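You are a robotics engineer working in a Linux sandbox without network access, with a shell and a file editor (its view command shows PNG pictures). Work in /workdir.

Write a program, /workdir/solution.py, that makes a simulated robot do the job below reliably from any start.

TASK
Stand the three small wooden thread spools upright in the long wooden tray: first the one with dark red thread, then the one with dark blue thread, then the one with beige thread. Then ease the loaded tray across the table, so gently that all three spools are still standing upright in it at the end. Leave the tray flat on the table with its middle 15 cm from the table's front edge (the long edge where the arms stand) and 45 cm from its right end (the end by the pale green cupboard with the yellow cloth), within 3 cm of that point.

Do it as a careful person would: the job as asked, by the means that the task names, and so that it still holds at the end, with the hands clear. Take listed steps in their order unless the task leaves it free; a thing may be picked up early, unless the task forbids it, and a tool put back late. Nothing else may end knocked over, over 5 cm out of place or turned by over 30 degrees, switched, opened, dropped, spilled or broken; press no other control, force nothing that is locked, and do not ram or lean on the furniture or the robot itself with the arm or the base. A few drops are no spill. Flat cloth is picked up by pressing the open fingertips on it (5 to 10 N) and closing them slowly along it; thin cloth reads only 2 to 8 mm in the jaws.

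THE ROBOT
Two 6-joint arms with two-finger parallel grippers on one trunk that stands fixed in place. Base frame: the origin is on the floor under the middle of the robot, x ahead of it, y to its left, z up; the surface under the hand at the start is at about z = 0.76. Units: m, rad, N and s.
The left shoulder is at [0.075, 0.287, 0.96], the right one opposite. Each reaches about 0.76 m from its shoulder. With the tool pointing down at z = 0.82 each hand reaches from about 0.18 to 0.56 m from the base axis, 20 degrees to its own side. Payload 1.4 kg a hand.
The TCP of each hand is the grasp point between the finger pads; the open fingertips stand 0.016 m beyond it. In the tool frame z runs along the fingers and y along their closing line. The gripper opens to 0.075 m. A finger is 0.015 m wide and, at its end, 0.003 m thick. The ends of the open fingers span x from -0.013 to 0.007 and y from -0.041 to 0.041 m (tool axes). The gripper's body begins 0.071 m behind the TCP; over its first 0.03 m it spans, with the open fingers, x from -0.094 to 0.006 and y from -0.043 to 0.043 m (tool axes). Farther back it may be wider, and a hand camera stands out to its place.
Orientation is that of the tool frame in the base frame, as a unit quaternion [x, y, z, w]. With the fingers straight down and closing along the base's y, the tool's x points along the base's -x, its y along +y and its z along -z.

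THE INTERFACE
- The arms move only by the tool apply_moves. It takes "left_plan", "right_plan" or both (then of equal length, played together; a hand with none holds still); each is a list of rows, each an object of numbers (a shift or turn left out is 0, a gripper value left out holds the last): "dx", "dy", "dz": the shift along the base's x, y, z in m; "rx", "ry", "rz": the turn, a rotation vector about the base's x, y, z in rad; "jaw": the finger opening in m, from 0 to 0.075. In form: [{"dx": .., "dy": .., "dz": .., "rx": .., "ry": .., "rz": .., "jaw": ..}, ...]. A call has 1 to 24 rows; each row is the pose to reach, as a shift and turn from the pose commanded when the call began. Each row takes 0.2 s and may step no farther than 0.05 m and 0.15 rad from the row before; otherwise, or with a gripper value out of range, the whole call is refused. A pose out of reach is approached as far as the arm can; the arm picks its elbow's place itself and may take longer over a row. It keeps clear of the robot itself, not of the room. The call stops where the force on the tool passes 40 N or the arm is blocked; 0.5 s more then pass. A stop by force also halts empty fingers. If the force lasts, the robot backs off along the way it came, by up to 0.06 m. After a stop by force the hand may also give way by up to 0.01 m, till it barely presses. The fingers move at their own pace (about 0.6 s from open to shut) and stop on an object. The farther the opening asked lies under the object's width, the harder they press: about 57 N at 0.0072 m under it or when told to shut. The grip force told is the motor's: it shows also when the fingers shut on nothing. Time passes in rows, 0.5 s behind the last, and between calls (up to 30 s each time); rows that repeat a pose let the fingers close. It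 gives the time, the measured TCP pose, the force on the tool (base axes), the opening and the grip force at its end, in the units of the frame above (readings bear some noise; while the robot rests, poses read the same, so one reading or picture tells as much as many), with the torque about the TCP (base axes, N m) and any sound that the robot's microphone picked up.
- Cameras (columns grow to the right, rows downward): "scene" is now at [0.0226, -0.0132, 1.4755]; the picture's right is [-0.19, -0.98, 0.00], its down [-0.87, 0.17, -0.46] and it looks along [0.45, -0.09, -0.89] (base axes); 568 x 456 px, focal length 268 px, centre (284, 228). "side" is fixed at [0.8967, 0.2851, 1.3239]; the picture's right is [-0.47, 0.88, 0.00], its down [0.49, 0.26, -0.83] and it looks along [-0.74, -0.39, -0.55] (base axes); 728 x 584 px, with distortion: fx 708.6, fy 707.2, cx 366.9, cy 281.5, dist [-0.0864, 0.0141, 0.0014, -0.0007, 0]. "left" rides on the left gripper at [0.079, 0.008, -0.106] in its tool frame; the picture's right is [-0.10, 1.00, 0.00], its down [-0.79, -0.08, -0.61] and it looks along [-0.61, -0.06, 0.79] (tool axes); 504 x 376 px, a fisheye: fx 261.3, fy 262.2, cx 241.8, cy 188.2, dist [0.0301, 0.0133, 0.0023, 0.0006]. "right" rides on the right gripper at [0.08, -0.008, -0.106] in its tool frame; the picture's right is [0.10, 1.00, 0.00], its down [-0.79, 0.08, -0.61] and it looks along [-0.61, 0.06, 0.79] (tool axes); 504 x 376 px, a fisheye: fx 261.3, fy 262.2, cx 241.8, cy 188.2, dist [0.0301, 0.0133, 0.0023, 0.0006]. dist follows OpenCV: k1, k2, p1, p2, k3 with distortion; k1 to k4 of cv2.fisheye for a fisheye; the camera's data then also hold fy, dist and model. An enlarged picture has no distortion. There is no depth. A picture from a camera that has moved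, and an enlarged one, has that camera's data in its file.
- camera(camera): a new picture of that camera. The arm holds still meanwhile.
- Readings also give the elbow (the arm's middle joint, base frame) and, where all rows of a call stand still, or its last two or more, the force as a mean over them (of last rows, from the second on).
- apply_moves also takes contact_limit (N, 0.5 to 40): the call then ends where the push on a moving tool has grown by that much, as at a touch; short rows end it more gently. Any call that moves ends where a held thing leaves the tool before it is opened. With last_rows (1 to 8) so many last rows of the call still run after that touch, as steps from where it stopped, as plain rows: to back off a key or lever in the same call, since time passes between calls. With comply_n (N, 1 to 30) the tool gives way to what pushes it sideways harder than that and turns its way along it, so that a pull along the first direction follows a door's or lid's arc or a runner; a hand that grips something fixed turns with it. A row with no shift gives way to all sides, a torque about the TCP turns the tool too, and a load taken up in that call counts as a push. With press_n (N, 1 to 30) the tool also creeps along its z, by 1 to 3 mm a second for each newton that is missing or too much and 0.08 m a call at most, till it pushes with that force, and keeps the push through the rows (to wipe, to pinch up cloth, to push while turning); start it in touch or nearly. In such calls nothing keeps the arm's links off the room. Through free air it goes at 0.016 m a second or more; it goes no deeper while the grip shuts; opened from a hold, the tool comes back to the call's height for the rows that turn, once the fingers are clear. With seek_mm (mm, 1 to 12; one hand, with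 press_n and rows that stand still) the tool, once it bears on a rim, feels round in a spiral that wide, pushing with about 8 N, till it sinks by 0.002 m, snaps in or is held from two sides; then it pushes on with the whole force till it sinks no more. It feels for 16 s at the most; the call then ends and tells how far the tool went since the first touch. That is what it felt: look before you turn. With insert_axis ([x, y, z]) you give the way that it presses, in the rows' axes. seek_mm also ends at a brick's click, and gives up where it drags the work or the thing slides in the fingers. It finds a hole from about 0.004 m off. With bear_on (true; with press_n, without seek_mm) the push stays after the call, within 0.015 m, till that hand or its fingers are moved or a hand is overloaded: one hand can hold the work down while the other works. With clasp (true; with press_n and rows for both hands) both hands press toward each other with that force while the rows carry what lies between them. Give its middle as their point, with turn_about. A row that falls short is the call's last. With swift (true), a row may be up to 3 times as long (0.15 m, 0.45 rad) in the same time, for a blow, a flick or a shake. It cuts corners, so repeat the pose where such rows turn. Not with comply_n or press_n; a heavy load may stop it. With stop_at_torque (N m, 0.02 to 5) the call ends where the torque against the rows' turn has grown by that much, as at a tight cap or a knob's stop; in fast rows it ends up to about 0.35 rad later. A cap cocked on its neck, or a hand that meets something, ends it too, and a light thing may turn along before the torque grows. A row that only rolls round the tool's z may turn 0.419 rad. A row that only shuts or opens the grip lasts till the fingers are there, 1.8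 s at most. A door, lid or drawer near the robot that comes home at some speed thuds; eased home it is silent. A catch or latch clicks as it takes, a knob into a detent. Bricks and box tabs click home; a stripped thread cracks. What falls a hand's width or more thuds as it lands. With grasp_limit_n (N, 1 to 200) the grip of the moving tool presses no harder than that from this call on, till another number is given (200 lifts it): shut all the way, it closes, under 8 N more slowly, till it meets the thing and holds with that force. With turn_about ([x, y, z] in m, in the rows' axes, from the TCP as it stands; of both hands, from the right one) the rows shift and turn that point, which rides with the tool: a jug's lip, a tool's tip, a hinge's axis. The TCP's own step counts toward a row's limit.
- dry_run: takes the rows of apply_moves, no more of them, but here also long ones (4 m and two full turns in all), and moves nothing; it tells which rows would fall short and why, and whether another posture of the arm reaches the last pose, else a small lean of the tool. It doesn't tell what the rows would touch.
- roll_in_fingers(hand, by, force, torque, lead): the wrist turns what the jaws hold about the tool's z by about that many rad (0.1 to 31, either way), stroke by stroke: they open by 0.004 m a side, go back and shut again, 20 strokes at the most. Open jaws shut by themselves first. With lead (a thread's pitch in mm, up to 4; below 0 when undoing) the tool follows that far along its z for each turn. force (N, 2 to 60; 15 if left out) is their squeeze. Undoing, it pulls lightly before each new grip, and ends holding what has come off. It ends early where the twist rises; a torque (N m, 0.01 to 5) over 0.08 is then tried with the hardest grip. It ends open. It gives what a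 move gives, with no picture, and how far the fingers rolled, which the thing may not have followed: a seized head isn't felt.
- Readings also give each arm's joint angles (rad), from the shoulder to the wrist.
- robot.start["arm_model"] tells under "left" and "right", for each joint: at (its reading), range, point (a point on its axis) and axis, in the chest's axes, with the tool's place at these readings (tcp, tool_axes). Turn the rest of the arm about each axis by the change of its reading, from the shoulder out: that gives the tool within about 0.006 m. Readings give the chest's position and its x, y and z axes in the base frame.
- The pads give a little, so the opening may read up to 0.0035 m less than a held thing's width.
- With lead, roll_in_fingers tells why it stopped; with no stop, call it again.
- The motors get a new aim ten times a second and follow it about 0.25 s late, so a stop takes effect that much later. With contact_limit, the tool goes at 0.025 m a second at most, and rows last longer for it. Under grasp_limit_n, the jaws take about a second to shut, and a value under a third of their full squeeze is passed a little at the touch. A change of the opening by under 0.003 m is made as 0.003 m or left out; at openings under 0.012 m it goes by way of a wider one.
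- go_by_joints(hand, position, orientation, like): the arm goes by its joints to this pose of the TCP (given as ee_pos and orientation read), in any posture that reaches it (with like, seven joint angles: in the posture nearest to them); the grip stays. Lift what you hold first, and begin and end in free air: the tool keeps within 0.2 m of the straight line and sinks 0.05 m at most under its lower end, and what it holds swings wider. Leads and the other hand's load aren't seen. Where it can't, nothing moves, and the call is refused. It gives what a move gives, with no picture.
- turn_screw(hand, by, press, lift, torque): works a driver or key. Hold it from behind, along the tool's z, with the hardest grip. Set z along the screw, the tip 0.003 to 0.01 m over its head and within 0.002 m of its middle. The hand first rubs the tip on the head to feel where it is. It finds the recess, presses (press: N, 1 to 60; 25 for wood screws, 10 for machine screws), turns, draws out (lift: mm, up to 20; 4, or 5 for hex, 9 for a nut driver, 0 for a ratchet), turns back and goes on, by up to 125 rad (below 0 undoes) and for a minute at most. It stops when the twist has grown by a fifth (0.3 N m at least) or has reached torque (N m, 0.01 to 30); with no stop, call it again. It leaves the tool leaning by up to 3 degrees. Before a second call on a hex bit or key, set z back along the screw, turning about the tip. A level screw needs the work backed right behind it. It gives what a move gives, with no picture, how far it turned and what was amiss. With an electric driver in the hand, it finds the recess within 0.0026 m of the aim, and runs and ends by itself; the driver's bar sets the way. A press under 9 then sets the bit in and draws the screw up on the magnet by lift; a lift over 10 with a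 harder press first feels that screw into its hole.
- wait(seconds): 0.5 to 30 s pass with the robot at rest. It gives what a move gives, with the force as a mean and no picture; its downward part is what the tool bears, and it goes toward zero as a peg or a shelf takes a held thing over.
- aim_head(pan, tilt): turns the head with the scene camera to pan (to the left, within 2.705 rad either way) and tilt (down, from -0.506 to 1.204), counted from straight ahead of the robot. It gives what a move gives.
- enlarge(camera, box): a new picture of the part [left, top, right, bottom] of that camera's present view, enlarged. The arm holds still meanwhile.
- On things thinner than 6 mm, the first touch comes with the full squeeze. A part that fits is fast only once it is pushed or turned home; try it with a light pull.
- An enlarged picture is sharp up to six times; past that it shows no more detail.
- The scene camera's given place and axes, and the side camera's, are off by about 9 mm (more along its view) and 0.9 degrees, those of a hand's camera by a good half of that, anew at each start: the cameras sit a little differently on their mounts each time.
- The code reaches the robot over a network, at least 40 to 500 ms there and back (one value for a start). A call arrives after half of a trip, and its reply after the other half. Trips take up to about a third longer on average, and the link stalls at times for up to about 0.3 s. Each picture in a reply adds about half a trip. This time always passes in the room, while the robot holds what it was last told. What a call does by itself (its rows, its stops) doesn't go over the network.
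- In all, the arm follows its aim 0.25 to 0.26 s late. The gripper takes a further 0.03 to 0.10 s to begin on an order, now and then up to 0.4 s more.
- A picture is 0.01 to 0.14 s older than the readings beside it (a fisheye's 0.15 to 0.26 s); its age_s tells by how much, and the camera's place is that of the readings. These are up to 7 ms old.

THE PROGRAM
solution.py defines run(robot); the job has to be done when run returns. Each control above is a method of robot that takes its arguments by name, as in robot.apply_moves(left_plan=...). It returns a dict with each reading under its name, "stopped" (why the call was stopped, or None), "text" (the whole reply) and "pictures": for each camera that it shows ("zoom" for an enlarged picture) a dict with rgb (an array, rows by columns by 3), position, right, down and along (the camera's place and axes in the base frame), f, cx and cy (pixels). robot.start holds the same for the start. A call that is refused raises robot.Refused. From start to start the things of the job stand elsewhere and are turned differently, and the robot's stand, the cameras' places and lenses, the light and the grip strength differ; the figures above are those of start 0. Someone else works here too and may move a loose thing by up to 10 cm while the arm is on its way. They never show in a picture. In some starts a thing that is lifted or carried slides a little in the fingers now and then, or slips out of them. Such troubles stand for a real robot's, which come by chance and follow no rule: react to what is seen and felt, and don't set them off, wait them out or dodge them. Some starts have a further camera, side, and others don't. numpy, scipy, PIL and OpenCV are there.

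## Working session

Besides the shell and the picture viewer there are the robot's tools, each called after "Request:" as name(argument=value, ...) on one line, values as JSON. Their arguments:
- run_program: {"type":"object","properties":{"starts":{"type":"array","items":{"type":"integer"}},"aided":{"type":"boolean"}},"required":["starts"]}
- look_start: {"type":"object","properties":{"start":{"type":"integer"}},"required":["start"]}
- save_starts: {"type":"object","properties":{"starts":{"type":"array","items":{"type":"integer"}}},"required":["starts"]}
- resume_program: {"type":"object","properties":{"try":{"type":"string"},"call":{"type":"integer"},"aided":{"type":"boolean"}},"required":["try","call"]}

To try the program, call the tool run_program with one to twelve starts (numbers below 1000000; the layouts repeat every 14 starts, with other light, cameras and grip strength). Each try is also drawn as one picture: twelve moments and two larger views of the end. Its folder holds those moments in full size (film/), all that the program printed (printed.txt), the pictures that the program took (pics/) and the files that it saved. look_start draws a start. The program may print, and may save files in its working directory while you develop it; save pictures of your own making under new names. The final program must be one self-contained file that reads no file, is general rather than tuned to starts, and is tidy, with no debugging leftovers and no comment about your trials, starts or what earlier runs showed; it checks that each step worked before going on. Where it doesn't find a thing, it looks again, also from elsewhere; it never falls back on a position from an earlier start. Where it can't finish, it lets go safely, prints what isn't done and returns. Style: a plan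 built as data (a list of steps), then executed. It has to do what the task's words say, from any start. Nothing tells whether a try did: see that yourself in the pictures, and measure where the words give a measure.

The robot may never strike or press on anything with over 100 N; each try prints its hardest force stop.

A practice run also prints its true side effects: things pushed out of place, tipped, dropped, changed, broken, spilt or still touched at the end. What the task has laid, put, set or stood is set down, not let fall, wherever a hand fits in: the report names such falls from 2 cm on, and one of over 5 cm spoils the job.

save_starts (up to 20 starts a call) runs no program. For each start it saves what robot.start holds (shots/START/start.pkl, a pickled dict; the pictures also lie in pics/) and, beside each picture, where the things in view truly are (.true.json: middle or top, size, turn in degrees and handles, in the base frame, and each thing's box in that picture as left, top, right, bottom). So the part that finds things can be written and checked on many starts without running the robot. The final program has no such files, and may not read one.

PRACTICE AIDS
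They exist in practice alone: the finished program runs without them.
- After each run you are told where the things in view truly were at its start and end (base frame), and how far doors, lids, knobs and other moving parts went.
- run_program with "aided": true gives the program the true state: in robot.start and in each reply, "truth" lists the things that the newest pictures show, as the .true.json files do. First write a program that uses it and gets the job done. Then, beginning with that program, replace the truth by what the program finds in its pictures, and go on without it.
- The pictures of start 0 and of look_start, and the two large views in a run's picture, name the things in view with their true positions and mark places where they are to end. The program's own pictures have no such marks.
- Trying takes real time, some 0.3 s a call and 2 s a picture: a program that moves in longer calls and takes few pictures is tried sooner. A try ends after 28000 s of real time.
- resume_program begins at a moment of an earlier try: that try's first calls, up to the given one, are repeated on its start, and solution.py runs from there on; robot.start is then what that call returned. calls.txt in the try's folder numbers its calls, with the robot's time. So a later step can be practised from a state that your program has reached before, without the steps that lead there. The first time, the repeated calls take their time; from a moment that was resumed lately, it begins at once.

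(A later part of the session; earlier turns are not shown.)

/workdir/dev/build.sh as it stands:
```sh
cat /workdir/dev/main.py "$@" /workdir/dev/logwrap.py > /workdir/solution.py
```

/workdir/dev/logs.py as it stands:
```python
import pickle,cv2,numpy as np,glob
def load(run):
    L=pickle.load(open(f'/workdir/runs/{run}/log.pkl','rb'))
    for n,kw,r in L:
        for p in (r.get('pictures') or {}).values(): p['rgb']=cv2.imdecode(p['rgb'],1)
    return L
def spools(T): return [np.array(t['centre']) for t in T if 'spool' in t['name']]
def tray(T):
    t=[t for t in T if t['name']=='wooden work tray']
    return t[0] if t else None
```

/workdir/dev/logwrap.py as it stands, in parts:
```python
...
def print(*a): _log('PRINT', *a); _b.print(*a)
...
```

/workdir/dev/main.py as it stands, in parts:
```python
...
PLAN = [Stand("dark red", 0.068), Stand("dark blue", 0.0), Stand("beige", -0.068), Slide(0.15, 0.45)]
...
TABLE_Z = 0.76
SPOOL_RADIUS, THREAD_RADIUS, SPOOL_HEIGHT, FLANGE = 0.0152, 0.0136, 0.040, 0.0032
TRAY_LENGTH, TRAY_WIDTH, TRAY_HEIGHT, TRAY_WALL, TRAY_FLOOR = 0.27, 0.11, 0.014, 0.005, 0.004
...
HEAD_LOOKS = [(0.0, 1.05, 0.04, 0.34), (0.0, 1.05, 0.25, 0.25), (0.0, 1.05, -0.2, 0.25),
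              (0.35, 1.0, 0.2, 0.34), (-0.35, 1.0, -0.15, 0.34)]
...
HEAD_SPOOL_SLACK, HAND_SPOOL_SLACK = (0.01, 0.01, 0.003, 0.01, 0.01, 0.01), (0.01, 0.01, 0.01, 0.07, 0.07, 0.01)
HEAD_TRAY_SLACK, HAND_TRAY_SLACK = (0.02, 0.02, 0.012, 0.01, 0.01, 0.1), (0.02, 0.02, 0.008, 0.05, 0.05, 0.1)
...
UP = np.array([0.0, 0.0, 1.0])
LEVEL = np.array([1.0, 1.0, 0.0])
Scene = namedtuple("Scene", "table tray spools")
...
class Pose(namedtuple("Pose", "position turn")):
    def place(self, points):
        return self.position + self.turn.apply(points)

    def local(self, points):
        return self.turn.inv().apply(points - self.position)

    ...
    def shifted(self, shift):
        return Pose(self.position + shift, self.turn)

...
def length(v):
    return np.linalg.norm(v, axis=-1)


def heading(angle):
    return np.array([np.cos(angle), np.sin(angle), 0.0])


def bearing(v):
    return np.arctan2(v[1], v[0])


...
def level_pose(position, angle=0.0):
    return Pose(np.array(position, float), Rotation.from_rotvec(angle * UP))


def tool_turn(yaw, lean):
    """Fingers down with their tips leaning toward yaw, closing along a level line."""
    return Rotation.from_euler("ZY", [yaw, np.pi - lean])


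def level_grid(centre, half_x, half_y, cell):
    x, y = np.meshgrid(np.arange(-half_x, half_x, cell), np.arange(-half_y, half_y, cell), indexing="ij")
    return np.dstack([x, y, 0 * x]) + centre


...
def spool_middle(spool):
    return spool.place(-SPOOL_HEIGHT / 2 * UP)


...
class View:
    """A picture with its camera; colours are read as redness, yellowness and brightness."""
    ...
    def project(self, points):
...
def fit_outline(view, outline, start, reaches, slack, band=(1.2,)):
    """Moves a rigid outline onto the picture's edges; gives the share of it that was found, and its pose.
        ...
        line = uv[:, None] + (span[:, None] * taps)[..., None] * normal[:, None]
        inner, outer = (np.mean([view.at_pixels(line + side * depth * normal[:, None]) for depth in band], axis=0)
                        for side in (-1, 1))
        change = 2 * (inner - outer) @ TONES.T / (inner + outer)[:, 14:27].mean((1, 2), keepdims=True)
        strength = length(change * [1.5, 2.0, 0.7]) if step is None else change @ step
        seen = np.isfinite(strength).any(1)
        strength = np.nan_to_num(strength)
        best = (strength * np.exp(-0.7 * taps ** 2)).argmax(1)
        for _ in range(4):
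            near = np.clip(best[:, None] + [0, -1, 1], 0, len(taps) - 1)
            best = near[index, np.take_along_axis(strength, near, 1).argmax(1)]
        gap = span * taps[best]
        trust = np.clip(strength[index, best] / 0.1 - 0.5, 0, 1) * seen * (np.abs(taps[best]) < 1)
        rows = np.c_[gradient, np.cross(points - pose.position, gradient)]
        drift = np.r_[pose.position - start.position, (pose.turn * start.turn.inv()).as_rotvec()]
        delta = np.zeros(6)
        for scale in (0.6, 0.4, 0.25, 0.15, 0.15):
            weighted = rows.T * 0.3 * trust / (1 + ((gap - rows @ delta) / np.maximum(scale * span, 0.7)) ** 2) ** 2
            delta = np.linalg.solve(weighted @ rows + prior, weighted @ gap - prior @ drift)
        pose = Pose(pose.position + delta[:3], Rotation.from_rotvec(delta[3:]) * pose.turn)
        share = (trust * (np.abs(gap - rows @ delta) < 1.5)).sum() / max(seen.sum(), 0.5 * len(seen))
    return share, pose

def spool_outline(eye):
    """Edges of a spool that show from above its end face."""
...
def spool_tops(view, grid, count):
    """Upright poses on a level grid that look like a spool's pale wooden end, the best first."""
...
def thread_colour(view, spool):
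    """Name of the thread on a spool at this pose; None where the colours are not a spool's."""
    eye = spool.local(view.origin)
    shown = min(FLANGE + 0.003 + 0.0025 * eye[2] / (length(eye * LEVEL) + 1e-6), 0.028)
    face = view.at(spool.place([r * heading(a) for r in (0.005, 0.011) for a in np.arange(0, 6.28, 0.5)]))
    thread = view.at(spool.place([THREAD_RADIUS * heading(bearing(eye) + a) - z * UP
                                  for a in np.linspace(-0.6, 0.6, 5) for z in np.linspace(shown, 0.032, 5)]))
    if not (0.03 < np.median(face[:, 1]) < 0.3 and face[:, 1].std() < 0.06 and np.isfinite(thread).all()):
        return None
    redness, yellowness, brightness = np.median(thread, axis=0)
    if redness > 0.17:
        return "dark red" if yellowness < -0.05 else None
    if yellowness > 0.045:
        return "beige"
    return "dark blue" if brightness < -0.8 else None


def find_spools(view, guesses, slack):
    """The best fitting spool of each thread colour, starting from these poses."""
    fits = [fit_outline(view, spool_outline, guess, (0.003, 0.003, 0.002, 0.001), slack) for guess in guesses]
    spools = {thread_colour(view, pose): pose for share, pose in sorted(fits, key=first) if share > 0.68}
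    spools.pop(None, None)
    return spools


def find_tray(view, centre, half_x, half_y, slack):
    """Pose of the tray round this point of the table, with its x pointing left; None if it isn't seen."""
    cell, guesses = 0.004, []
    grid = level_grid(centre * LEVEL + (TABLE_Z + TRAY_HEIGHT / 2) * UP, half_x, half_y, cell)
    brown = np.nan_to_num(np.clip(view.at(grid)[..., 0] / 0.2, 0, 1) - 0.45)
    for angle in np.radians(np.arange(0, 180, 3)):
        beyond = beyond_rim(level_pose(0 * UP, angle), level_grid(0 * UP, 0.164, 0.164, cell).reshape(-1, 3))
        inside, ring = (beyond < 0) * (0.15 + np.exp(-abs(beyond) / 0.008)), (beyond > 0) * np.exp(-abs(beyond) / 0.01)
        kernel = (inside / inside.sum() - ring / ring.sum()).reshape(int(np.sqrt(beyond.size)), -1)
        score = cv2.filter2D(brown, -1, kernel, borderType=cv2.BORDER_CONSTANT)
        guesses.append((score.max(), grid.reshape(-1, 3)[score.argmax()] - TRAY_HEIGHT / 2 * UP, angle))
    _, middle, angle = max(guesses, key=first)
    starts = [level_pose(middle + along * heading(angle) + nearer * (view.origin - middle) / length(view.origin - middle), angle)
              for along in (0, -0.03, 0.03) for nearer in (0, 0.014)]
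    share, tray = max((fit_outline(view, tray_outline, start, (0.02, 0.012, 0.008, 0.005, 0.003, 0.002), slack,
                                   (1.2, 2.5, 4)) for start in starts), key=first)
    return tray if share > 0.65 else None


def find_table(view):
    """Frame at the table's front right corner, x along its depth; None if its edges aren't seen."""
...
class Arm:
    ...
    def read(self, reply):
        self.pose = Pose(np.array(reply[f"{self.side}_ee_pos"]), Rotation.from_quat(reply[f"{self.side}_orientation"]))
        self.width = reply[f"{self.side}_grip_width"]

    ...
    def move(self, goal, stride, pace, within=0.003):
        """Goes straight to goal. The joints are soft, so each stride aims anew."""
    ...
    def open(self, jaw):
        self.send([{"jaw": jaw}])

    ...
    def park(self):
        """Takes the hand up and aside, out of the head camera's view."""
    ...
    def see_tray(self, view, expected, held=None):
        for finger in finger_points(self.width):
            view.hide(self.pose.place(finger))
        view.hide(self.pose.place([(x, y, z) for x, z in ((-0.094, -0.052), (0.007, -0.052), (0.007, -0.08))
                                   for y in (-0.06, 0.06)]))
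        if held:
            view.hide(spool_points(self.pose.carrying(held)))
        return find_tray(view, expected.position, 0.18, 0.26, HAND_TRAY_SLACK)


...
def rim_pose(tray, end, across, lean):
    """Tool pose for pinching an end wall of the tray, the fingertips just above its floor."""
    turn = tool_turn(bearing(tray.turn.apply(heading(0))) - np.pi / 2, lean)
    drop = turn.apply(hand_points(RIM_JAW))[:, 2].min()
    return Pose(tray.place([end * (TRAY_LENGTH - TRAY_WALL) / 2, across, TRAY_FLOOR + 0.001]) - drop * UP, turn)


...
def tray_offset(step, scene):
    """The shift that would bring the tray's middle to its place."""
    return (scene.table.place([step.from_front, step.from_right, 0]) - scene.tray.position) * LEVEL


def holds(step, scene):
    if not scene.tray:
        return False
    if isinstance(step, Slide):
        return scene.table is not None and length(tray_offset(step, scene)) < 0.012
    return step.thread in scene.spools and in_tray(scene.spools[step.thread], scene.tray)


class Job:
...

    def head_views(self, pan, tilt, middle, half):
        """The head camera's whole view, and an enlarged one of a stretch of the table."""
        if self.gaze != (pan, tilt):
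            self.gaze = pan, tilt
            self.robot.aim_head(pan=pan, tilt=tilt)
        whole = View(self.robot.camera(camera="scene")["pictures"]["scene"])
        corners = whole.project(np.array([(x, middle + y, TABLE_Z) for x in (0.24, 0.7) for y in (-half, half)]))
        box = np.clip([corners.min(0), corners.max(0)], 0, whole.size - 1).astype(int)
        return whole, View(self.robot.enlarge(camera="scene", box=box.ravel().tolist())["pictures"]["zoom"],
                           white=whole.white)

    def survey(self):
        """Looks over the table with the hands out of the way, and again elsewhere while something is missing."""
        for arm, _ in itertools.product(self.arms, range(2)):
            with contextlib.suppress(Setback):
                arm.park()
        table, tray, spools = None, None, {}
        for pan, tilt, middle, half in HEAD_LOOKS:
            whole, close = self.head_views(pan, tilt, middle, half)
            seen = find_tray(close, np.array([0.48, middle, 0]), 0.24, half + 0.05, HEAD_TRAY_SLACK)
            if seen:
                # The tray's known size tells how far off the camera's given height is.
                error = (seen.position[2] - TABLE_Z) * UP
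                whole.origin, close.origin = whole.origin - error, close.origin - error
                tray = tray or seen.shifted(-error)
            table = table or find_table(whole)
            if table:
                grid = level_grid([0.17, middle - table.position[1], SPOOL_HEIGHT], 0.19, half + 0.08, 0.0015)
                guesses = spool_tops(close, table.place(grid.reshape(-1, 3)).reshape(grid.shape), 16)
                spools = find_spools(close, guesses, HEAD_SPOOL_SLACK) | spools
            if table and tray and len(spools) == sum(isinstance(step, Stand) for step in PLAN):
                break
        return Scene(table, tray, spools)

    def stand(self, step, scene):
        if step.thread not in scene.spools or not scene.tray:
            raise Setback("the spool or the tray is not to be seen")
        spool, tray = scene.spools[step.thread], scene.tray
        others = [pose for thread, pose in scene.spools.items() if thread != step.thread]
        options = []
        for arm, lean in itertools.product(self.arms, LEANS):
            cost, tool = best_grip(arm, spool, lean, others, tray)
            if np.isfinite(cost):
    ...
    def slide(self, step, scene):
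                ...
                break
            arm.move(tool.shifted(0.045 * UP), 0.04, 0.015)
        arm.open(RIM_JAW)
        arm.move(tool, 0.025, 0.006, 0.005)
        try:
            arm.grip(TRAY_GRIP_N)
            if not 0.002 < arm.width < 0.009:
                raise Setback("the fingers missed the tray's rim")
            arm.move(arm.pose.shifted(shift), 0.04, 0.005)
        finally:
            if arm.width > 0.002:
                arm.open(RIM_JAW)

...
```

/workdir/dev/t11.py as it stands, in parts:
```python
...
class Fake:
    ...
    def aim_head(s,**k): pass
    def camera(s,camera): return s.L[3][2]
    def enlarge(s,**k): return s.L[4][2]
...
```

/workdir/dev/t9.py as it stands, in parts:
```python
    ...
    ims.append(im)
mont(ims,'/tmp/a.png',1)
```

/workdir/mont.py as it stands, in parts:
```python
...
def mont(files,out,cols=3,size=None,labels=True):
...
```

Request:
run_program(starts=[0,7,11,12], aided=true)

```text
start 0: the program ran to its end; ended at 211 s after 142 calls; force stops 0; side effects: none; picture: runs/010_start0/film.png
truly, at the start (base frame, m): wooden thread spool middle [0.302, 0.116, 0.78], turned 17.0 degrees; work tray top [0.504, 0.009, 0.764], turned -90.0 degrees; wooden thread spool middle [0.412, 0.065, 0.78], turned -11.0 degrees; wooden thread spool middle [0.286, -0.077, 0.78], turned -73.0 degrees; wooden work tray middle [0.504, 0.009, 0.767], turned -90.0 degrees; craft table front strip top [0.4, 0.25, 0.76], turned -90.0 degrees; flat glue brush middle [0.608, -0.085, 0.764], turned 73.0 degrees; felt-faced presser middle [0.68, -0.135, 0.792], turned -90.0 degrees; craft heat tool middle [0.63, -0.331, 0.786], turned -90.0 degrees; navy backing disc middle [0.612, 0.109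, 0.761], turned -90.0 degrees; lid middle [0.725, -0.055, 0.83], turned -90.0 degrees
truly, at the end (base frame, m): wooden thread spool middle [0.43, -0.043, 0.784], turned 26.0 degrees; work tray top [0.426, -0.111, 0.764], turned -91.0 degrees; wooden thread spool middle [0.43, -0.108, 0.784], turned -63.0 degrees; wooden thread spool middle [0.424, -0.178, 0.784], turned -91.0 degrees; wooden work tray middle [0.426, -0.111, 0.767], turned -91.0 degrees; craft table front strip top [0.4, 0.25, 0.76], turned -90.0 degrees
truly, parts that move: heat tool switch slides from 0 (shut) to 10 (open) mm: 0 at the start, 0 to 0 on the way, 0 at the end
Done: the spools stand in the tray, and the tray is in its place.

start 7: the program ran to its end; ended at 235 s after 146 calls; force stops 0; side effects: none; picture: runs/010_start7/film.png
truly, at the start (base frame, m): wooden thread spool middle [0.317, 0.289, 0.78], turned 35.0 degrees; work tray top [0.495, 0.135, 0.764], turned -90.0 degrees; wooden thread spool middle [0.328, 0.16, 0.78], turned 24.0 degrees; wooden thread spool middle [0.299, 0.016, 0.78], turned 128.0 degrees; wooden work tray middle [0.495, 0.135, 0.767], turned -90.0 degrees; craft table front strip top [0.4, 0.3, 0.76], turned -90.0 degrees; flat glue brush middle [0.608, -0.035, 0.764], turned 73.0 degrees; ochre-inked charm middle [0.611, 0.297, 0.764], turned -52.0 degrees; navy backing disc middle [0.612, 0.159, 0.761], turned -90.0 degrees; ink-stained scrap paper middle [0.653, 0.215, 0.76], its own corners [[0.58, 0.298, 0.76], [0.58, 0.132, 0.763], [0.725, 0.132, 0.76], [0.726, 0.298, 0.763]], 100% lying open; felt-faced presser middle [0.68, -0.085, 0.792], turned -90.0 degrees
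truly, at the end (base frame, m): wooden thread spool middle [0.429, 0.022, 0.784], turned 23.0 degrees; work tray top [0.416, -0.054, 0.764], turned -89.0 degrees; wooden thread spool middle [0.421, -0.048, 0.784], turned 52.0 degrees; wooden thread spool middle [0.418, -0.121, 0.784], turned 150.0 degrees; wooden work tray middle [0.416, -0.054, 0.767], turned -89.0 degrees; craft table front strip top [0.4, 0.3, 0.76], turned -90.0 degrees
truly, parts that move: heat tool switch slides from 0 (shut) to 10 (open) mm: 0 at the start, 0 to 0 on the way, 0 at the end
Done: the spools stand in the tray, and the tray is in its place.

start 11: the program ran to its end; ended at 313 s after 210 calls; force stops 0; side effects: none; picture: runs/010_start11/film.png
truly, at the start (base frame, m): wooden thread spool middle [0.443, 0.229, 0.78], turned -118.0 degrees; work tray top [0.542, 0.081, 0.764], turned -90.0 degrees; wooden thread spool middle [0.401, 0.038, 0.78], turned 106.0 degrees; wooden thread spool middle [0.384, -0.032, 0.78], turned -95.0 degrees; wooden work tray middle [0.542, 0.081, 0.767], turned -90.0 degrees; craft table front strip top [0.5, 0.25, 0.76], turned -90.0 degrees; flat glue brush middle [0.708, -0.085, 0.764], turned 73.0 degrees
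truly, at the end (base frame, m): wooden thread spool middle [0.525, -0.021, 0.784], turned -122.0 degrees; work tray top [0.525, -0.093, 0.764], turned -89.0 degrees; wooden thread spool middle [0.528, -0.106, 0.784], turned 135.0 degrees; wooden thread spool middle [0.529, -0.164, 0.784], turned -79.0 degrees; wooden work tray middle [0.525, -0.093, 0.767], turned -89.0 degrees; craft table front strip top [0.5, 0.25, 0.76], turned -90.0 degrees
truly, parts that move: heat tool switch slides from 0 (shut) to 10 (open) mm: 0 at the start, 0 to 0 on the way, 0 at the end
Slide(from_front=0.15, from_right=0.45): the tray is not where it was; looking again
Slide(from_front=0.15, from_right=0.45): the tray is not where it was; looking again
Stand(thread='beige', slot=-0.068): no hand can take the spool to the tray; looking again
Done: the spools stand in the tray, and the tray is in its place.

start 12: the program ran to its end; ended at 241 s after 192 calls; force stops 0; side effects: none; picture: runs/010_start12/film.png
truly, at the start (base frame, m): wooden thread spool middle [0.326, 0.16, 0.78], turned -157.0 degrees; work tray top [0.504, 0.062, 0.764], turned -90.0 degrees; wooden thread spool middle [0.362, -0.028, 0.78], turned 89.0 degrees; wooden thread spool middle [0.404, -0.156, 0.78], turned 62.0 degrees; wooden work tray middle [0.504, 0.062, 0.767], turned -90.0 degrees; craft table front strip top [0.4, 0.25, 0.76], turned -90.0 degrees; flat glue brush middle [0.608, -0.085, 0.764], turned 73.0 degrees; felt-faced presser middle [0.68, -0.135, 0.792], turned -90.0 degrees; heat tool switch middle [0.63, -0.355, 0.814], slid to 0.0 (shut 0.0, open 0.01); craft heat tool middle [0.63, -0.331, 0.786], turned -90.0 degrees; punch lever middle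 [0.673, 0.585, 0.87], turned to -18.0 degrees (shut -18.0, open 8.0); punch drawer middle [0.632, 0.585, 0.77], slid to 0.0 (shut 0.0, open 0.135); navy backing disc middle [0.612, 0.109, 0.761], turned -90.0 degrees; lid middle [0.725, -0.055, 0.83], turned -90.0 degrees
truly, at the end (base frame, m): wooden thread spool middle [0.44, -0.016, 0.784], turned -160.0 degrees; work tray top [0.423, -0.093, 0.764], turned -90.0 degrees; wooden thread spool middle [0.428, -0.09, 0.784], turned 102.0 degrees; wooden thread spool middle [0.428, -0.156, 0.784], turned 72.0 degrees; wooden work tray middle [0.423, -0.093, 0.767], turned -90.0 degrees; craft table front strip top [0.4, 0.25, 0.76], turned -90.0 degrees
truly, parts that move: heat tool switch slides from 0 (shut) to 10 (open) mm: 0 at the start, 0 to 0 on the way, 0 at the end; punch lever turns from -18 (shut) to 8 (open) degrees: -18 at the start, -18 to -18 on the way, -18 at the end; punch drawer slides from 0 (shut) to 135 (open) mm: 0 at the start, 0 to 0 on the way, 0 at the end
Stand(thread='dark blue', slot=0.0): the spool is not where it was; looking again
Done: the spools stand in the tray, and the tray is in its place.
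```

```bash
cd /workdir; grep -v calibrate runs/010_start0/out.txt | tail -32 | cut -c1-190; echo; grep -v calibrate runs/010_start11/out.txt | grep -vE '^[0-9]+ [0-9.]+ [lr] |enlarge' | tail -42| cut -c1-230
```

```text
    find_table [ 275 -553  760]/[0 0 1]
    find_spools {'dark red': '[504  84 800]/[0 0 0]', 'dark blue': '[507  18 800]/[0 0 0]', 'beige': '[503 -52 800]/[0 0 0]'} [0.97, 0.83, 0.79, 0.74, 0.73]
119 174.4 r d[ 315.8  403.1 -117.3] at[ 485.5 -117.3  876.3] err[-0.9 -0.1  3.7] F[-9.1 -4.3  0.2] w75.0 
120 right truth [506  76 784] [508  11 784] [503 -59 784] [504   9 767]
    find_tray [508   6 756]/[-1  0 91] [0.97, 0.97]
121 176.0 r d[  5.   -4.5 -25.4] at[ 492.5 -116.9  854.4] err[2.  4.9 3.5] F[-1.5  0.8  0.9] w75.0 
122 177.3 r d[  3.   -9.5 -28.9] at[ 494.8 -126.8  824.7] err[-0.7 -0.4 -0.8] F[-3.8 -0.2  2.4] w75.0 
123 right truth [506  76 784] [508  11 784] [503 -59 784] [504   9 767]
    find_tray [507   7 757]/[-1  1 90] [0.85, 0.82]
124 180.9 r d[0 0 0] at[ 493.6 -128.6  821.8] err[-1.2 -1.8 -2.9] F[-5.8 -3.3  0.8] w36.2 
125 182.4 r d[ -0.4   1.6 -19.4] at[ 494.7 -126.9  806.9] err[1.5 0.1 4.5] F[-0.8 -0.5  2.5] w36.2 
126 184.1 r d[ -2.    1.4 -23.9] at[ 494.1 -125.7  782.9] err[ 1.4 -0.2 -0.1] F[-1.5 -0.1  2.6] w36.2 
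127 186.8 r d[0 0 0] at[ 494.9 -124.7  782.2] err[ 0.8  1.  -0.7] F[-1.  -0.3  1.9] w4.5 
128 189.1 r d[-19.9 -29.2   0. ] at[ 481.4 -147.2  782. ] err[ 6.4  6.7 -0.2] F[4.9 2.9 1.6] w4.5 
129 191.6 r d[-26.4 -36.    0.2] at[ 458.8 -184.1  781.7] err[ 3.8 -0.9 -0.5] F[5.7 3.3 0.4] w4.5 
130 193.9 r d[-23.7 -28.3   0.5] at[ 434.7 -214.4  781.7] err[-0.4 -2.  -0.5] F[ 5.4  3.1 -0.2] w4.5 
131 196.0 r d[-19.5 -27.2   0.5] at[ 413.7 -243.2  781.4] err[-1.5 -1.6 -0.8] F[ 5.7  1.7 -0.7] w4.5 
132 197.5 r d[0 0 0] at[ 414.4 -242.4  781.5] err[0.7 0.8 0.1] F[-0.6 -0.7  0.8] w36.4 
133 198.6 r d[0.  0.  9.7] at[ 403.8 -246.3  784.2] err[-10.6  -3.9  -7. ] F[ 0.8  1.4 -1.2] w36.4 
134 200.1 r d[10.6  3.9 16.7] at[ 409.7 -243.9  798.4] err[-4.7 -1.5 -2.5] F[-0.1 -0.6 -3.8] w36.4 
135 201.4 r d[ 4.7  1.5 12.2] at[ 413.6 -243.4  809.4] err[-0.8 -1.  -1.2] F[ 0.2 -0.8 -2.5] w36.4 
136 202.6 r d[ 0.8  1.  10.9] at[ 415.2 -242.4  820.7] err[0.8 0.  0.4] F[ 1.3 -0.1 -3.6] w36.4 
137 203.7 r d[-0.8  0.   9.3] at[ 413.9 -242.6  830.2] err[-0.5 -0.2  0.2] F[ 2.6  0.8 -2.7] w36.4 
138 205.0 r d[ 0.   0.  69.8] at[ 415.2 -242.4  899.3] err[ 1.3  0.2 -0.7] F[ 0.1 -0.6 -2.9] w36.4 
139 208.7 r d[-245.2 -277.6   80.7] at[ 172.6 -518.4  982.4] err[2.6 1.6 2.4] F[ 0.7  1.4 -1.8] w36.4 
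140 209.8 r d[0 0 0] at[ 172.5 -518.4  982.9] err[-0.1  0.   0.5] F[ 1.  -1.4 -1.2] w75.0 
141 scene truth [430 -43 784] [ 430 -108  784] [ 424 -178  784] [ 426 -111  767]
142 enlarge {'camera': 'scene', 'box': [144, 164, 393, 290]}
    find_tray [ 422 -104  762]/[ 0  0 90] [0.99, 0.99]
    find_table [ 274 -553  760]/[0 0 1]
    find_spools {'beige': '[ 424 -173  800]/[0 0 0]', 'dark blue': '[ 429 -102  800]/[0 0 0]', 'dark red': '[428 -37 800]/[0 0 0]'} [0.99, 0.93, 0.92, 0.75, 0.74]
PRINT Done: the spools stand in the tray, and the tray is in its place.

    find_tray [548  80 769]/[ 0  0 90] [0.93, 0.93]
    find_table [ 380 -552  760]/[0 0 0]
    find_spools {'beige': '[556  12 799]/[0 0 0]', 'dark red': '[555 151 800]/[0 0 0]', 'dark blue': '[555  66 800]/[0 0 0]'} [0.99, 0.89, 0.81, 0.74, 0.71]
130 right truth [544 150 784] [545  66 784] [545  13 784] [542  81 767]
    find_tray [552  99 784]/[ 2 -6 88] [0.93, 0.89]
133 right truth [544 150 784] [545  66 784] [545  13 784] [542  81 767]
    find_tray None [0.55, 0.54]
PRINT Slide(from_front=0.15, from_right=0.45): the tray is not where it was; looking again
136 scene truth [544 150 784] [545  66 784] [545  13 784] [542  81 767]
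    find_tray [548  80 769]/[ 0  0 90] [0.93, 0.93]
    find_table [ 382 -552  760]/[0 0 0]
    find_spools {'dark red': '[555 151 800]/[0 0 0]', 'dark blue': '[555  66 800]/[0 0 0]', 'beige': '[556  12 799]/[0 0 0]'} [1.0, 0.88, 0.82, 0.75, 0.72]
139 right truth [544 150 784] [545  66 784] [545  13 784] [542  81 767]
    find_tray [551 100 785]/[ 3 -6 88] [0.93, 0.9]
144 right truth [544 150 784] [545  66 784] [545  13 784] [542  81 767]
    find_tray [547  98 783]/[ 2 -6 88] [0.86, 0.54]
162 scene truth [522 -15 784] [523 -99 784] [ 523 -155  784] [519 -86 767]
    find_tray [526 -87 769]/[ 0  0 90] [0.98, 0.98]
    find_table [ 382 -552  760]/[0 0 0]
    find_spools {'dark red': '[532 -15 800]/[0 0 0]', 'dark blue': '[ 533 -100  800]/[0 0 0]', 'beige': '[ 532 -157  800]/[0 0 0]'} [0.96, 0.82, 0.78, 0.73, 0.71]
165 right truth [522 -15 784] [523 -99 784] [ 523 -155  784] [519 -86 767]
    find_tray [532 -76 778]/[ 2 -4 89] [0.92, 0.92]
170 right truth [522 -15 784] [523 -99 784] [ 523 -155  784] [519 -86 767]
    find_tray [530 -78 776]/[ 1 -5 89] [0.89, 0.88]
185 scene truth [524 -17 784] [ 526 -101  784] [ 527 -159  784] [523 -88 767]
    find_tray [528 -89 770]/[ 0  0 91] [0.99, 0.99]
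    find_table [ 379 -552  760]/[0 0 0]
    find_spools {'beige': '[ 540 -161  800]/[0 0 0]', 'dark red': '[533 -17 800]/[0 0 0]', 'dark blue': '[ 535 -102  800]/[0 0 0]'} [0.86, 0.86, 0.76, 0.75, 0.7]
188 right truth [524 -17 784] [ 526 -101  784] [ 527 -159  784] [523 -88 767]
    find_tray [536 -78 779]/[ 1 -5 90] [0.92, 0.92]
191 right truth [524 -17 784] [ 526 -101  784] [ 527 -159  784] [523 -88 767]
    find_tray [531 -79 778]/[ 1 -5 89] [0.88, 0.88]
207 scene truth [525 -21 784] [ 528 -106  784] [ 529 -164  784] [525 -93 767]
    find_tray [529 -94 771]/[ 0  0 91] [0.99, 0.99]
    find_table [ 381 -550  760]/[0 0 0]
    find_spools {'beige': '[ 714 -361  800]/[0 0 0]', 'dark red': '[534 -22 800]/[0 0 0]', 'dark blue': '[ 536 -107  800]/[0 0 0]'} [0.87, 0.87, 0.76, 0.75, 0.71]
PRINT Stand(thread='beige', slot=-0.068): no hand can take the spool to the tray; looking again
209 scene truth [525 -21 784] [ 528 -106  784] [ 529 -164  784] [525 -93 767]
    find_tray [529 -93 771]/[ 0  0 91] [0.99, 0.99]
    find_table [ 381 -550  760]/[0 0 0]
    find_spools {'dark blue': '[ 536 -107  800]/[0 0 0]', 'dark red': '[534 -22 800]/[0 0 0]', 'beige': '[ 538 -166  799]/[0 0 0]'} [1.0, 0.88, 0.87, 0.73, 0.72]
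PRINT Done: the spools stand in the tray, and the tray is in its place.
```

```bash
cd /workdir/dev; grep -v calibrate ../runs/010_start11/out.txt | awk '$1>=144 && $1<=153' | cut -c1-150; cat > heads.py <<'E'
from logs import *; from view import RUNS
import os
def head_pairs(runs):
    for run in runs:
        L=load(run)
        for i,(n,kw,r) in enumerate(L[:-1]):
            if n=='camera' and kw['camera']=='scene' and L[i+1][0]=='enlarge' and L[i+1][1]['camera']=='scene' and r.get('truth'):
                yield run,i,r['pictures']['scene'],L[i+1][2]['pictures']['zoom'],r['truth']
E
cat > t12.py <<'E'
from heads import *; from main import *; import main; from draw import mont
import pickle
np.set_printoptions(precision=2,suppress=True,linewidth=200)
if not os.path.exists('/tmp/heads.pkl'):
    D=[]
    for run,i,p,z,T in head_pairs(RUNS+['010_start0','010_start7','010_start11','010_start12']):
        whole=View(p); close=View(z,white=whole.white)
        seen=find_tray(close,np.array([0.48,0.04,0]),0.24,0.39,HEAD_TRAY_SLACK); e=(seen.position[2]-TABLE_Z)*UP
        whole.origin-=e; close.origin-=e; tb=find_table(whole)
        D.append((run,i,z,whole.white,e,tb,[c+(seen.position-tray(T)['centre'])*LEVEL for c in spools(T)]))
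    pickle.dump(D,open('/tmp/heads.pkl','wb'))
D=pickle.load(open('/tmp/heads.pkl','rb')); R={}; ims=[]
for run,i,z,white,e,tb,true in D:
    v=View(z,-e,white)
    g=level_grid([0.17,0.04-tb.position[1],SPOOL_HEIGHT],0.19,0.42,0.0015); G=spool_tops(v,tb.place(g.reshape(-1,3)).reshape(g.shape),16)
    best={}
    for s in G:
        sh,p=fit_outline(v,spool_outline,s,(0.003,0.003,0.002,0.001),HEAD_SPOOL_SLACK); c=thread_colour(v,p)
        d=[length((p.position-t)*LEVEL) for t in true]; k=np.argmin(d)
        if min(d)<0.02:
            if c and sh>best.get(k,(0,))[0]: best[k]=(sh,c,p,min(d),length(s.position-p.position))
        elif c:
            R.setdefault('X '+c,[]).append([sh,0,0])
            if sh>0.66: ims.append((v,p,z,'X%.2f'%sh))
    if len(best)<3: print(run,i,'missing',len(best))
    for sh,c,p,d,m in best.values():
        R.setdefault(c,[]).append([sh,d*1000,m*1000])
        if sh<0.8: ims.append((v,p,z,'%.2f'%sh))
for k,A in R.items(): A=np.array(A); print(k,len(A),A.min(0),np.median(A,0),A.max(0))
out=[]
for v,p,z,t in ims[:40]:
    K=5; c=v.project(spool_middle(p)); im=cv2.getRectSubPix(z['rgb'],(48,48),tuple(c.tolist())); im=cv2.resize(im,None,fx=K,fy=K,interpolation=cv2.INTER_CUBIC)
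    for u in v.project(p.place(spool_outline(p.local(v.origin))[0]))[::2]: cv2.circle(im,tuple(np.round((u-c+24)*K-0.5).astype(int).tolist()),1,(0,255,0),-1)
    cv2.putText(im,t,(2,14),0,0.5,(255,0,0),2); out.append(im)
print(len(ims)); mont(out,'/tmp/a.png',8,0.8)
E
rm -f /tmp/heads.pkl; python3 t12.py
```

```text
144 right truth [544 150 784] [545  66 784] [545  13 784] [542  81 767]
145 213.0 r d[0 0 0] at[530.2 -32.3 833.4] err[-3.5 -1.7 -2.2] F[-1.8 -1.1 -0.7] w36.0 
146 214.5 r d[ -0.5  -0.7 -20.8] at[533.9 -29.7 823.1] err[ 4.2  3.3 10.5] F[-2.4 -1.2  2. ] w36.0 
147 216.5 r d[ -4.7  -4.  -31.3] at[528.  -33.  792.1] err[-1.2  0.7  0.3] F[-8.2 -5.2  1.5] w36.0 
148 219.1 r d[0 0 0] at[529.3 -32.9 791.6] err[ 1.3  0.1 -0.5] F[0.8 0.8 1.7] w4.6 
149 221.4 r d[ -3.5 -36.3   0. ] at[531.1 -57.  792.2] err[ 5.3 12.2  0.6] F[5.7 5.6 2. ] w4.3 
150 224.1 r d[ -8.8 -48.5  -0.6] at[ 527.3 -104.3  791. ] err[ 5.   1.2 -0.6] F[ 3.7  4.  -0.2] w4.6 
151 226.5 r d[ -8.5 -37.5   0.6] at[ 518.4 -142.8  790.6] err[-0.4 -1.  -1. ] F[4.7 4.  0. ] w4.6 
152 228.8 r d[ -3.1 -35.3   1. ] at[ 514.5 -179.5  790.4] err[-0.8 -1.4 -1.2] F[3.  2.5 0.1] w4.6 
153 231.2 r d[ -2.8 -34.9   1.2] at[ 509.9 -215.6  790.2] err[-1.8 -1.2 -1.4] F[4.1 2.5 0. ] w4.6 
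010_start12 136 missing 2
010_start12 138 missing 1
X beige 49 [0.24 0.   0.  ] [0.6 0.  0. ] [0.75 0.   0.  ]
dark red 70 [0.76 0.62 0.2 ] [0.86 3.2  1.01] [1.   5.24 4.35]
dark blue 70 [0.81 0.21 0.38] [0.9  2.96 1.41] [1.   5.02 4.26]
beige 70 [0.59 0.32 0.45] [0.98 3.14 1.43] [ 1.   11.04  5.16]
X dark blue 69 [0.27 0.   0.  ] [0.55 0.   0.  ] [0.73 0.   0.  ]
40
```

View /tmp/a.png

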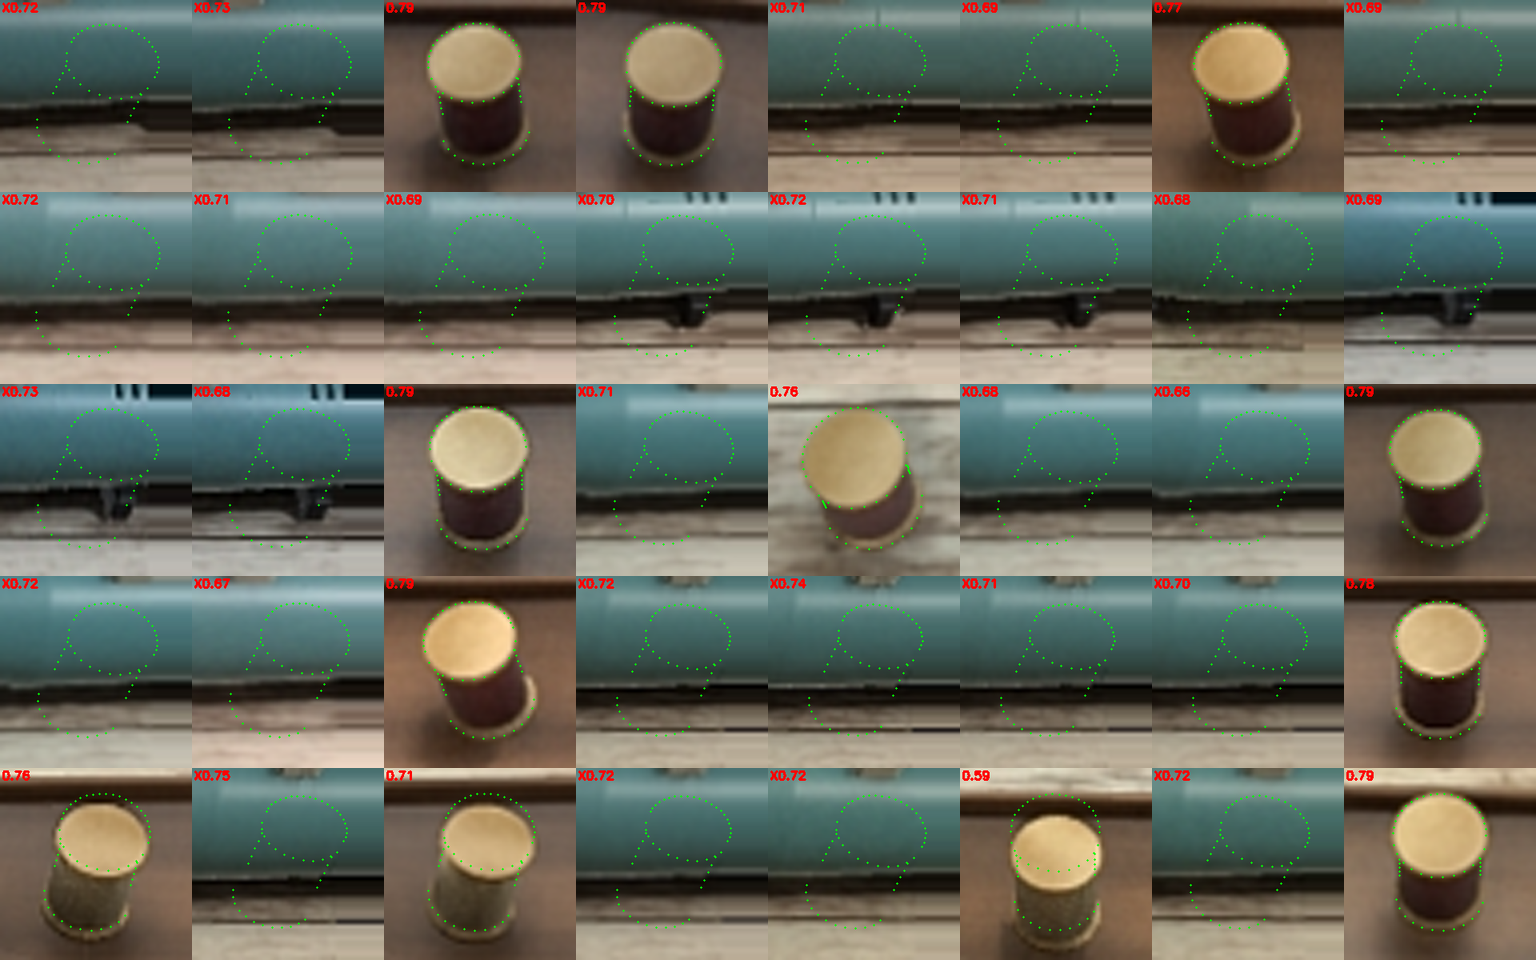

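```bash
cd /workdir/dev; python3 - <<'E'
s=open('main.py').read()
s=s.replace('''    if not (0.03 < np.median(face[:, 1]) < 0.3 and face[:, 1].std() < 0.06 and np.isfinite(thread).all()):
        return None
''','''    redness, yellowness, _ = np.median(face, axis=0)
    if not (-0.04 < redness < 0.2 and 0.04 < yellowness < 0.3 and face[:, 1].std() < 0.05 and np.isfinite(thread).all()):
        return None
''')
s=s.replace('''    fits = [fit_outline(view, spool_outline, guess, (0.003, 0.003, 0.002, 0.001), slack) for guess in guesses]
''','''    starts = [guess.shifted(nearer * heading(bearing(view.origin - guess.position)))
              for guess in guesses for nearer in (0, 0.005, -0.005)]
    fits = [fit_outline(view, spool_outline, start, (0.003, 0.003, 0.002, 0.001), slack) for start in starts]
''')
s=s.replace('''def find_tray(view, centre, half_x, half_y, slack):
    """Pose of the tray round this point of the table, with its x pointing left; None if it isn't seen."""''','''def find_tray(view, expected, half_x, half_y, slack):
    """Pose of the tray round the expected one, with its x pointing left; None if it isn't seen."""''')
s=s.replace("level_grid(centre * LEVEL + (TABLE_Z + TRAY_HEIGHT / 2)","level_grid(expected.position * LEVEL + (TABLE_Z + TRAY_HEIGHT / 2)")
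s=s.replace('''    starts = [level_pose(middle + along * heading(angle) + nearer * (view.origin - middle) / length(view.origin - middle), angle)
              for along in (0, -0.03, 0.03) for nearer in (0, 0.014)]
    share, tray = max((fit_outline(view, tray_outline, start, (0.02, 0.012, 0.008, 0.005, 0.003, 0.002), slack,
                                   (1.2, 2.5, 4)) for start in starts), key=first)
''','''    sight = (view.origin - middle) / length(view.origin - middle)
    starts = [level_pose(middle + along * heading(angle) + nearer * sight, angle)
              for along in (0, -0.03, 0.03) for nearer in (0, 0.014)]
    reaches = (0.02, 0.012, 0.008, 0.005, 0.003, 0.002)
    share, tray = max((fit_outline(view, tray_outline, start, reaches[skip:], slack, (1.2, 2.5, 4))
                       for start in [expected, *starts] for skip in (0, 2)), key=first)
''')
s=s.replace("find_tray(view, expected.position, 0.18, 0.26, HAND_TRAY_SLACK)","find_tray(view, expected, 0.18, 0.26, HAND_TRAY_SLACK)")
s=s.replace("find_tray(close, np.array([0.48, middle, 0]), 0.24","find_tray(close, level_pose([0.48, middle, TABLE_Z], np.pi / 2), 0.24")
s=s.replace("    turn = tool_turn(bearing(tray.turn.apply(heading(0))) - np.pi / 2, lean)\n","    turn = tray.turn * tool_turn(-np.pi / 2, lean)\n")
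s=s.replace("length(tray_offset(step, scene)) < 0.012","length(tray_offset(step, scene)) < 0.015")
open('main.py','w').write(s)
s=open('t12.py').read()
s=s.replace("    for s in G:\n","    for s in [g.shifted(n*heading(bearing(v.origin-g.position))) for g in G for n in (0,0.005,-0.005)]:\n")
open('t12.py','w').write(s)
E
python3 t12.py
```

```text
010_start12 138 missing 1
dark red 70 [0.78 0.44 0.29] [0.88 3.03 5.15] [1.   5.23 6.94]
dark blue 70 [0.83 0.26 0.38] [0.91 2.7  3.27] [1.   5.02 7.45]
beige 71 [0.25 0.23 0.45] [0.99 3.12 3.56] [1.   7.86 7.46]
X dark blue 1 [0.48 0.   0.  ] [0.48 0.   0.  ] [0.48 0.   0.  ]
X beige 11 [0.29 0.   0.  ] [0.38 0.   0.  ] [0.51 0.   0.  ]
3
```

```bash
cd /workdir/dev; cat > t13.py <<'E'
from logs import *; from view import RUNS
from main import *; from draw import mont
import main
np.set_printoptions(precision=1,suppress=True,linewidth=200)
ims=[]
for run in RUNS:
    L=load(run); idx=[i for i,(n,kw,r) in enumerate(L) if n=='camera' and kw['camera']=='scene']
    out=[]
    for i in idx[-2:]:
        p=L[i][2]['pictures']['scene']; v=View(p); T=tray(L[i][2]['truth'])
        t=find_tray(v,level_pose([0.48,0,0.76],np.pi/2),0.24,0.39,HEAD_TRAY_SLACK)
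        out.append(None if t is None or T is None else 1000*(t.position-T['centre']))
        if i==idx[-2]:
            c=v.project(np.array(T['centre'])); ims.append(cv2.resize(cv2.getRectSubPix(p['rgb'],(200,130),tuple(c.tolist())),None,fx=2,fy=2))
    print(run,out)
mont(ims[:8],'/tmp/a.png',4)
E
python3 t13.py
```

```text
005_start0 [array([-4.1,  8.8, -4.3]), array([-6.7,  8. , -0.5])]
006_start1 [array([-14.1,  -8.4,   7.8]), array([-13.7,  -9.2,   9.4])]
006_start2 [array([  6.9,   0.9, -11.9]), array([ 5.6, -0. , -8.5])]
006_start3 [array([-9.2,  6.7, -2.1]), array([-5.8,  6.5, -7.2])]
006_start4 [array([ 3.8, -3.5, -9.4]), array([-2.4, -3.2,  1.3])]
006_start5 [array([12.4, -1.7, -7.1]), array([11.2, -1.4, -4.8])]
006_start6 [array([-6.6, 10. , -2. ]), array([-11.9,   9.9,   5.6])]
006_start7 [array([  3.1, -14.1,   6.6]), array([  2.5, -15. ,  10.4])]
006_start8 [array([-11.7,  18.7,  -5. ]), array([-16.9,  18.3,   2.2])]
006_start9 [array([-21.7,   6.2,  -1.1]), array([-22.6,   5.4,   1. ])]
005_start10 [array([-6.3, 14.4,  5.3]), array([-7.1, 12.5,  7.8])]
006_start11 [array([8.6, 1.5, 0.6]), array([ 2.3,  1.7, 11.2])]
006_start12 [array([-0.4, 16.4,  1. ]), array([-2.6, 16.4,  3.6])]
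006_start13 [array([ 2.6, 11.6, -8.7]), array([ 3.1, 11.1, -8.6])]
```

View /tmp/a.png

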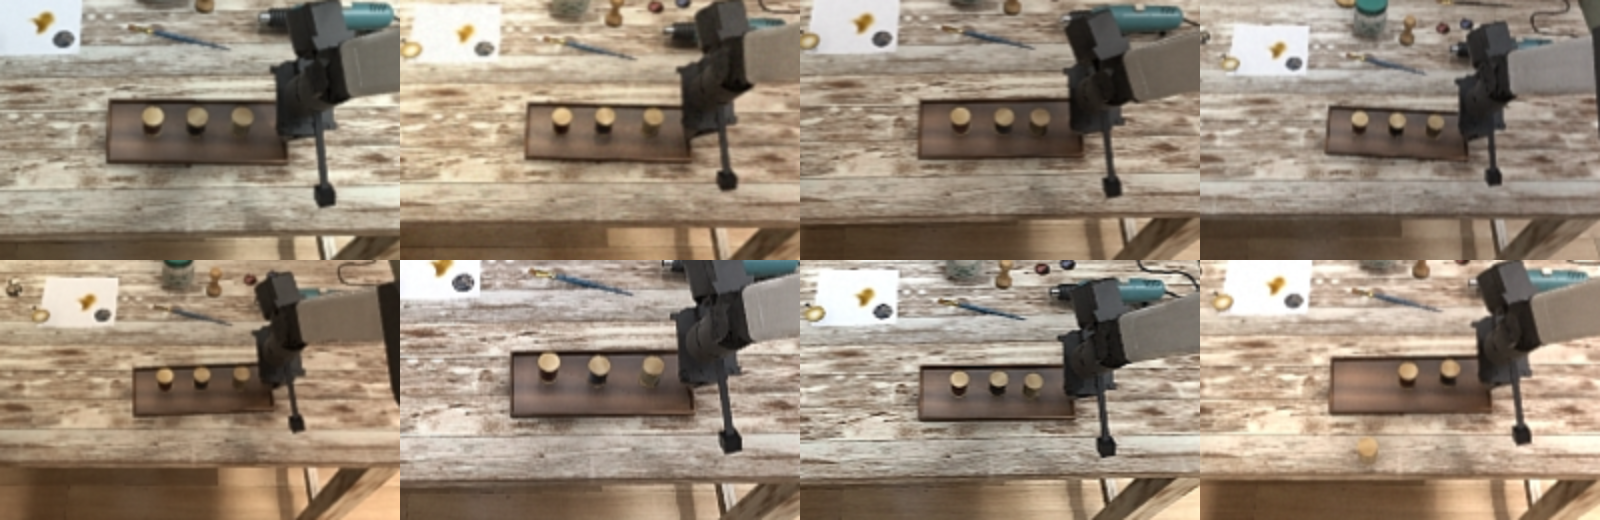

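```bash
cd /workdir/dev; python3 - <<'E'
s=open('main.py').read()
a=s.index("    def head_views("); b=s.index("    def stand(self")
s=s[:a]+'''    def head_look(self, pan, tilt, middle, half):
        """The head camera's whole view, an enlarged one of a stretch of the table, and the tray if it shows there."""
        if self.gaze != (pan, tilt):
            self.gaze = pan, tilt
            self.robot.aim_head(pan=pan, tilt=tilt)
        whole = View(self.robot.camera(camera="scene")["pictures"]["scene"])
        corners = whole.project(np.array([(x, middle + y, TABLE_Z) for x in (0.24, 0.7) for y in (-half, half)]))
        box = np.clip([corners.min(0), corners.max(0)], 0, whole.size - 1).astype(int).ravel().tolist()
        close = View(self.robot.enlarge(camera="scene", box=box)["pictures"]["zoom"], white=whole.white)
        tray = find_tray(close, level_pose([0.48, middle, TABLE_Z], np.pi / 2), 0.24, half + 0.05, HEAD_TRAY_SLACK)
        if tray:
            # The tray's known size tells how far off the camera's given height is.
            error = (tray.position[2] - TABLE_Z) * UP
            whole.origin, close.origin, tray = whole.origin - error, close.origin - error, tray.shifted(-error)
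        return whole, close, tray

    def survey(self):
        """Looks over the table with the hands out of the way, and again elsewhere while something is missing."""
        for arm, _ in itertools.product(self.arms, range(2)):
            with contextlib.suppress(Setback):
                arm.park()
        table, tray, spools = None, None, {}
        for pan, tilt, middle, half in HEAD_LOOKS:
            whole, close, seen = self.head_look(pan, tilt, middle, half)
            table, tray = table or find_table(whole), tray or seen
            if table:
                grid = level_grid([0.17, middle - table.position[1], SPOOL_HEIGHT], 0.19, half + 0.08, 0.0015)
                guesses = spool_tops(close, table.place(grid.reshape(-1, 3)).reshape(grid.shape), 16)
                spools = find_spools(close, guesses, HEAD_SPOOL_SLACK) | spools
            if table and tray and len(spools) == sum(isinstance(step, Stand) for step in PLAN):
                break
        return Scene(table, tray, spools)

'''+s[b:]
s=s.replace('''            arm.move(arm.pose.shifted(shift), 0.04, 0.005)
''','''            for _ in range(4):
                arm.move(arm.pose.shifted(shift), 0.04, 0.005)
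                tray = self.head_look(*HEAD_LOOKS[0])[2]
                shift = tray_offset(step, scene._replace(tray=tray)) if tray else 0 * UP
                if not 0.006 < length(shift) < 0.05:
                    break
''')
open('main.py','w').write(s)
E
sh build.sh; cat > rep.py <<'E'
import sys,glob,re,os
from logs import *
for run in sorted(glob.glob('/workdir/runs/'+sys.argv[1]+'_*'),key=lambda r:int(r.split('start')[1])):
    txt=open(run+'/out.txt').read(); name=os.path.basename(run)
    L=pickle.load(open(run+'/log.pkl','rb')); T=[r['truth'] for n,kw,r in L if n=='camera' and kw['camera']=='scene' and r.get('truth')]
    line=name+' calls %d'%len(L)
    if T:
        strip=np.array([t for t in T[-1] if 'strip' in t['name']][0]['top']); tc=np.array(tray(T[-1])['centre'])
        line+=' err %s'%np.round(1000*(tc-strip-[0.02,-0.35,0])[:2])+' spools '+' '.join(str(np.round(1000*(c-tc)).astype(int)) for c in spools(T[-1]))
    F=max(np.linalg.norm(r[h+'_contact_force']) for n,kw,r in L if n=='apply_moves' for h in('left','right') if h+'_contact_force' in r)
    print(line,'Fmax %.0f'%F,'routes',txt.count('route'))
    for l in txt.split('\n'):
        if l.startswith('PRINT') and 'Done' not in l or 'Error' in l: print('      ',l[6:170])
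        m=re.match(r'\s+see_held \[(.*?)\]/.* -> \[(.*?)\]/.* \[([\d.]+),',l)
        if m and (np.abs(np.array(m[1].split(),float)-np.array(m[2].split(),float)).max()>3.5 or float(m[3])<0.75): print('   ',l[:140])
E
```

```text
(no output)
```

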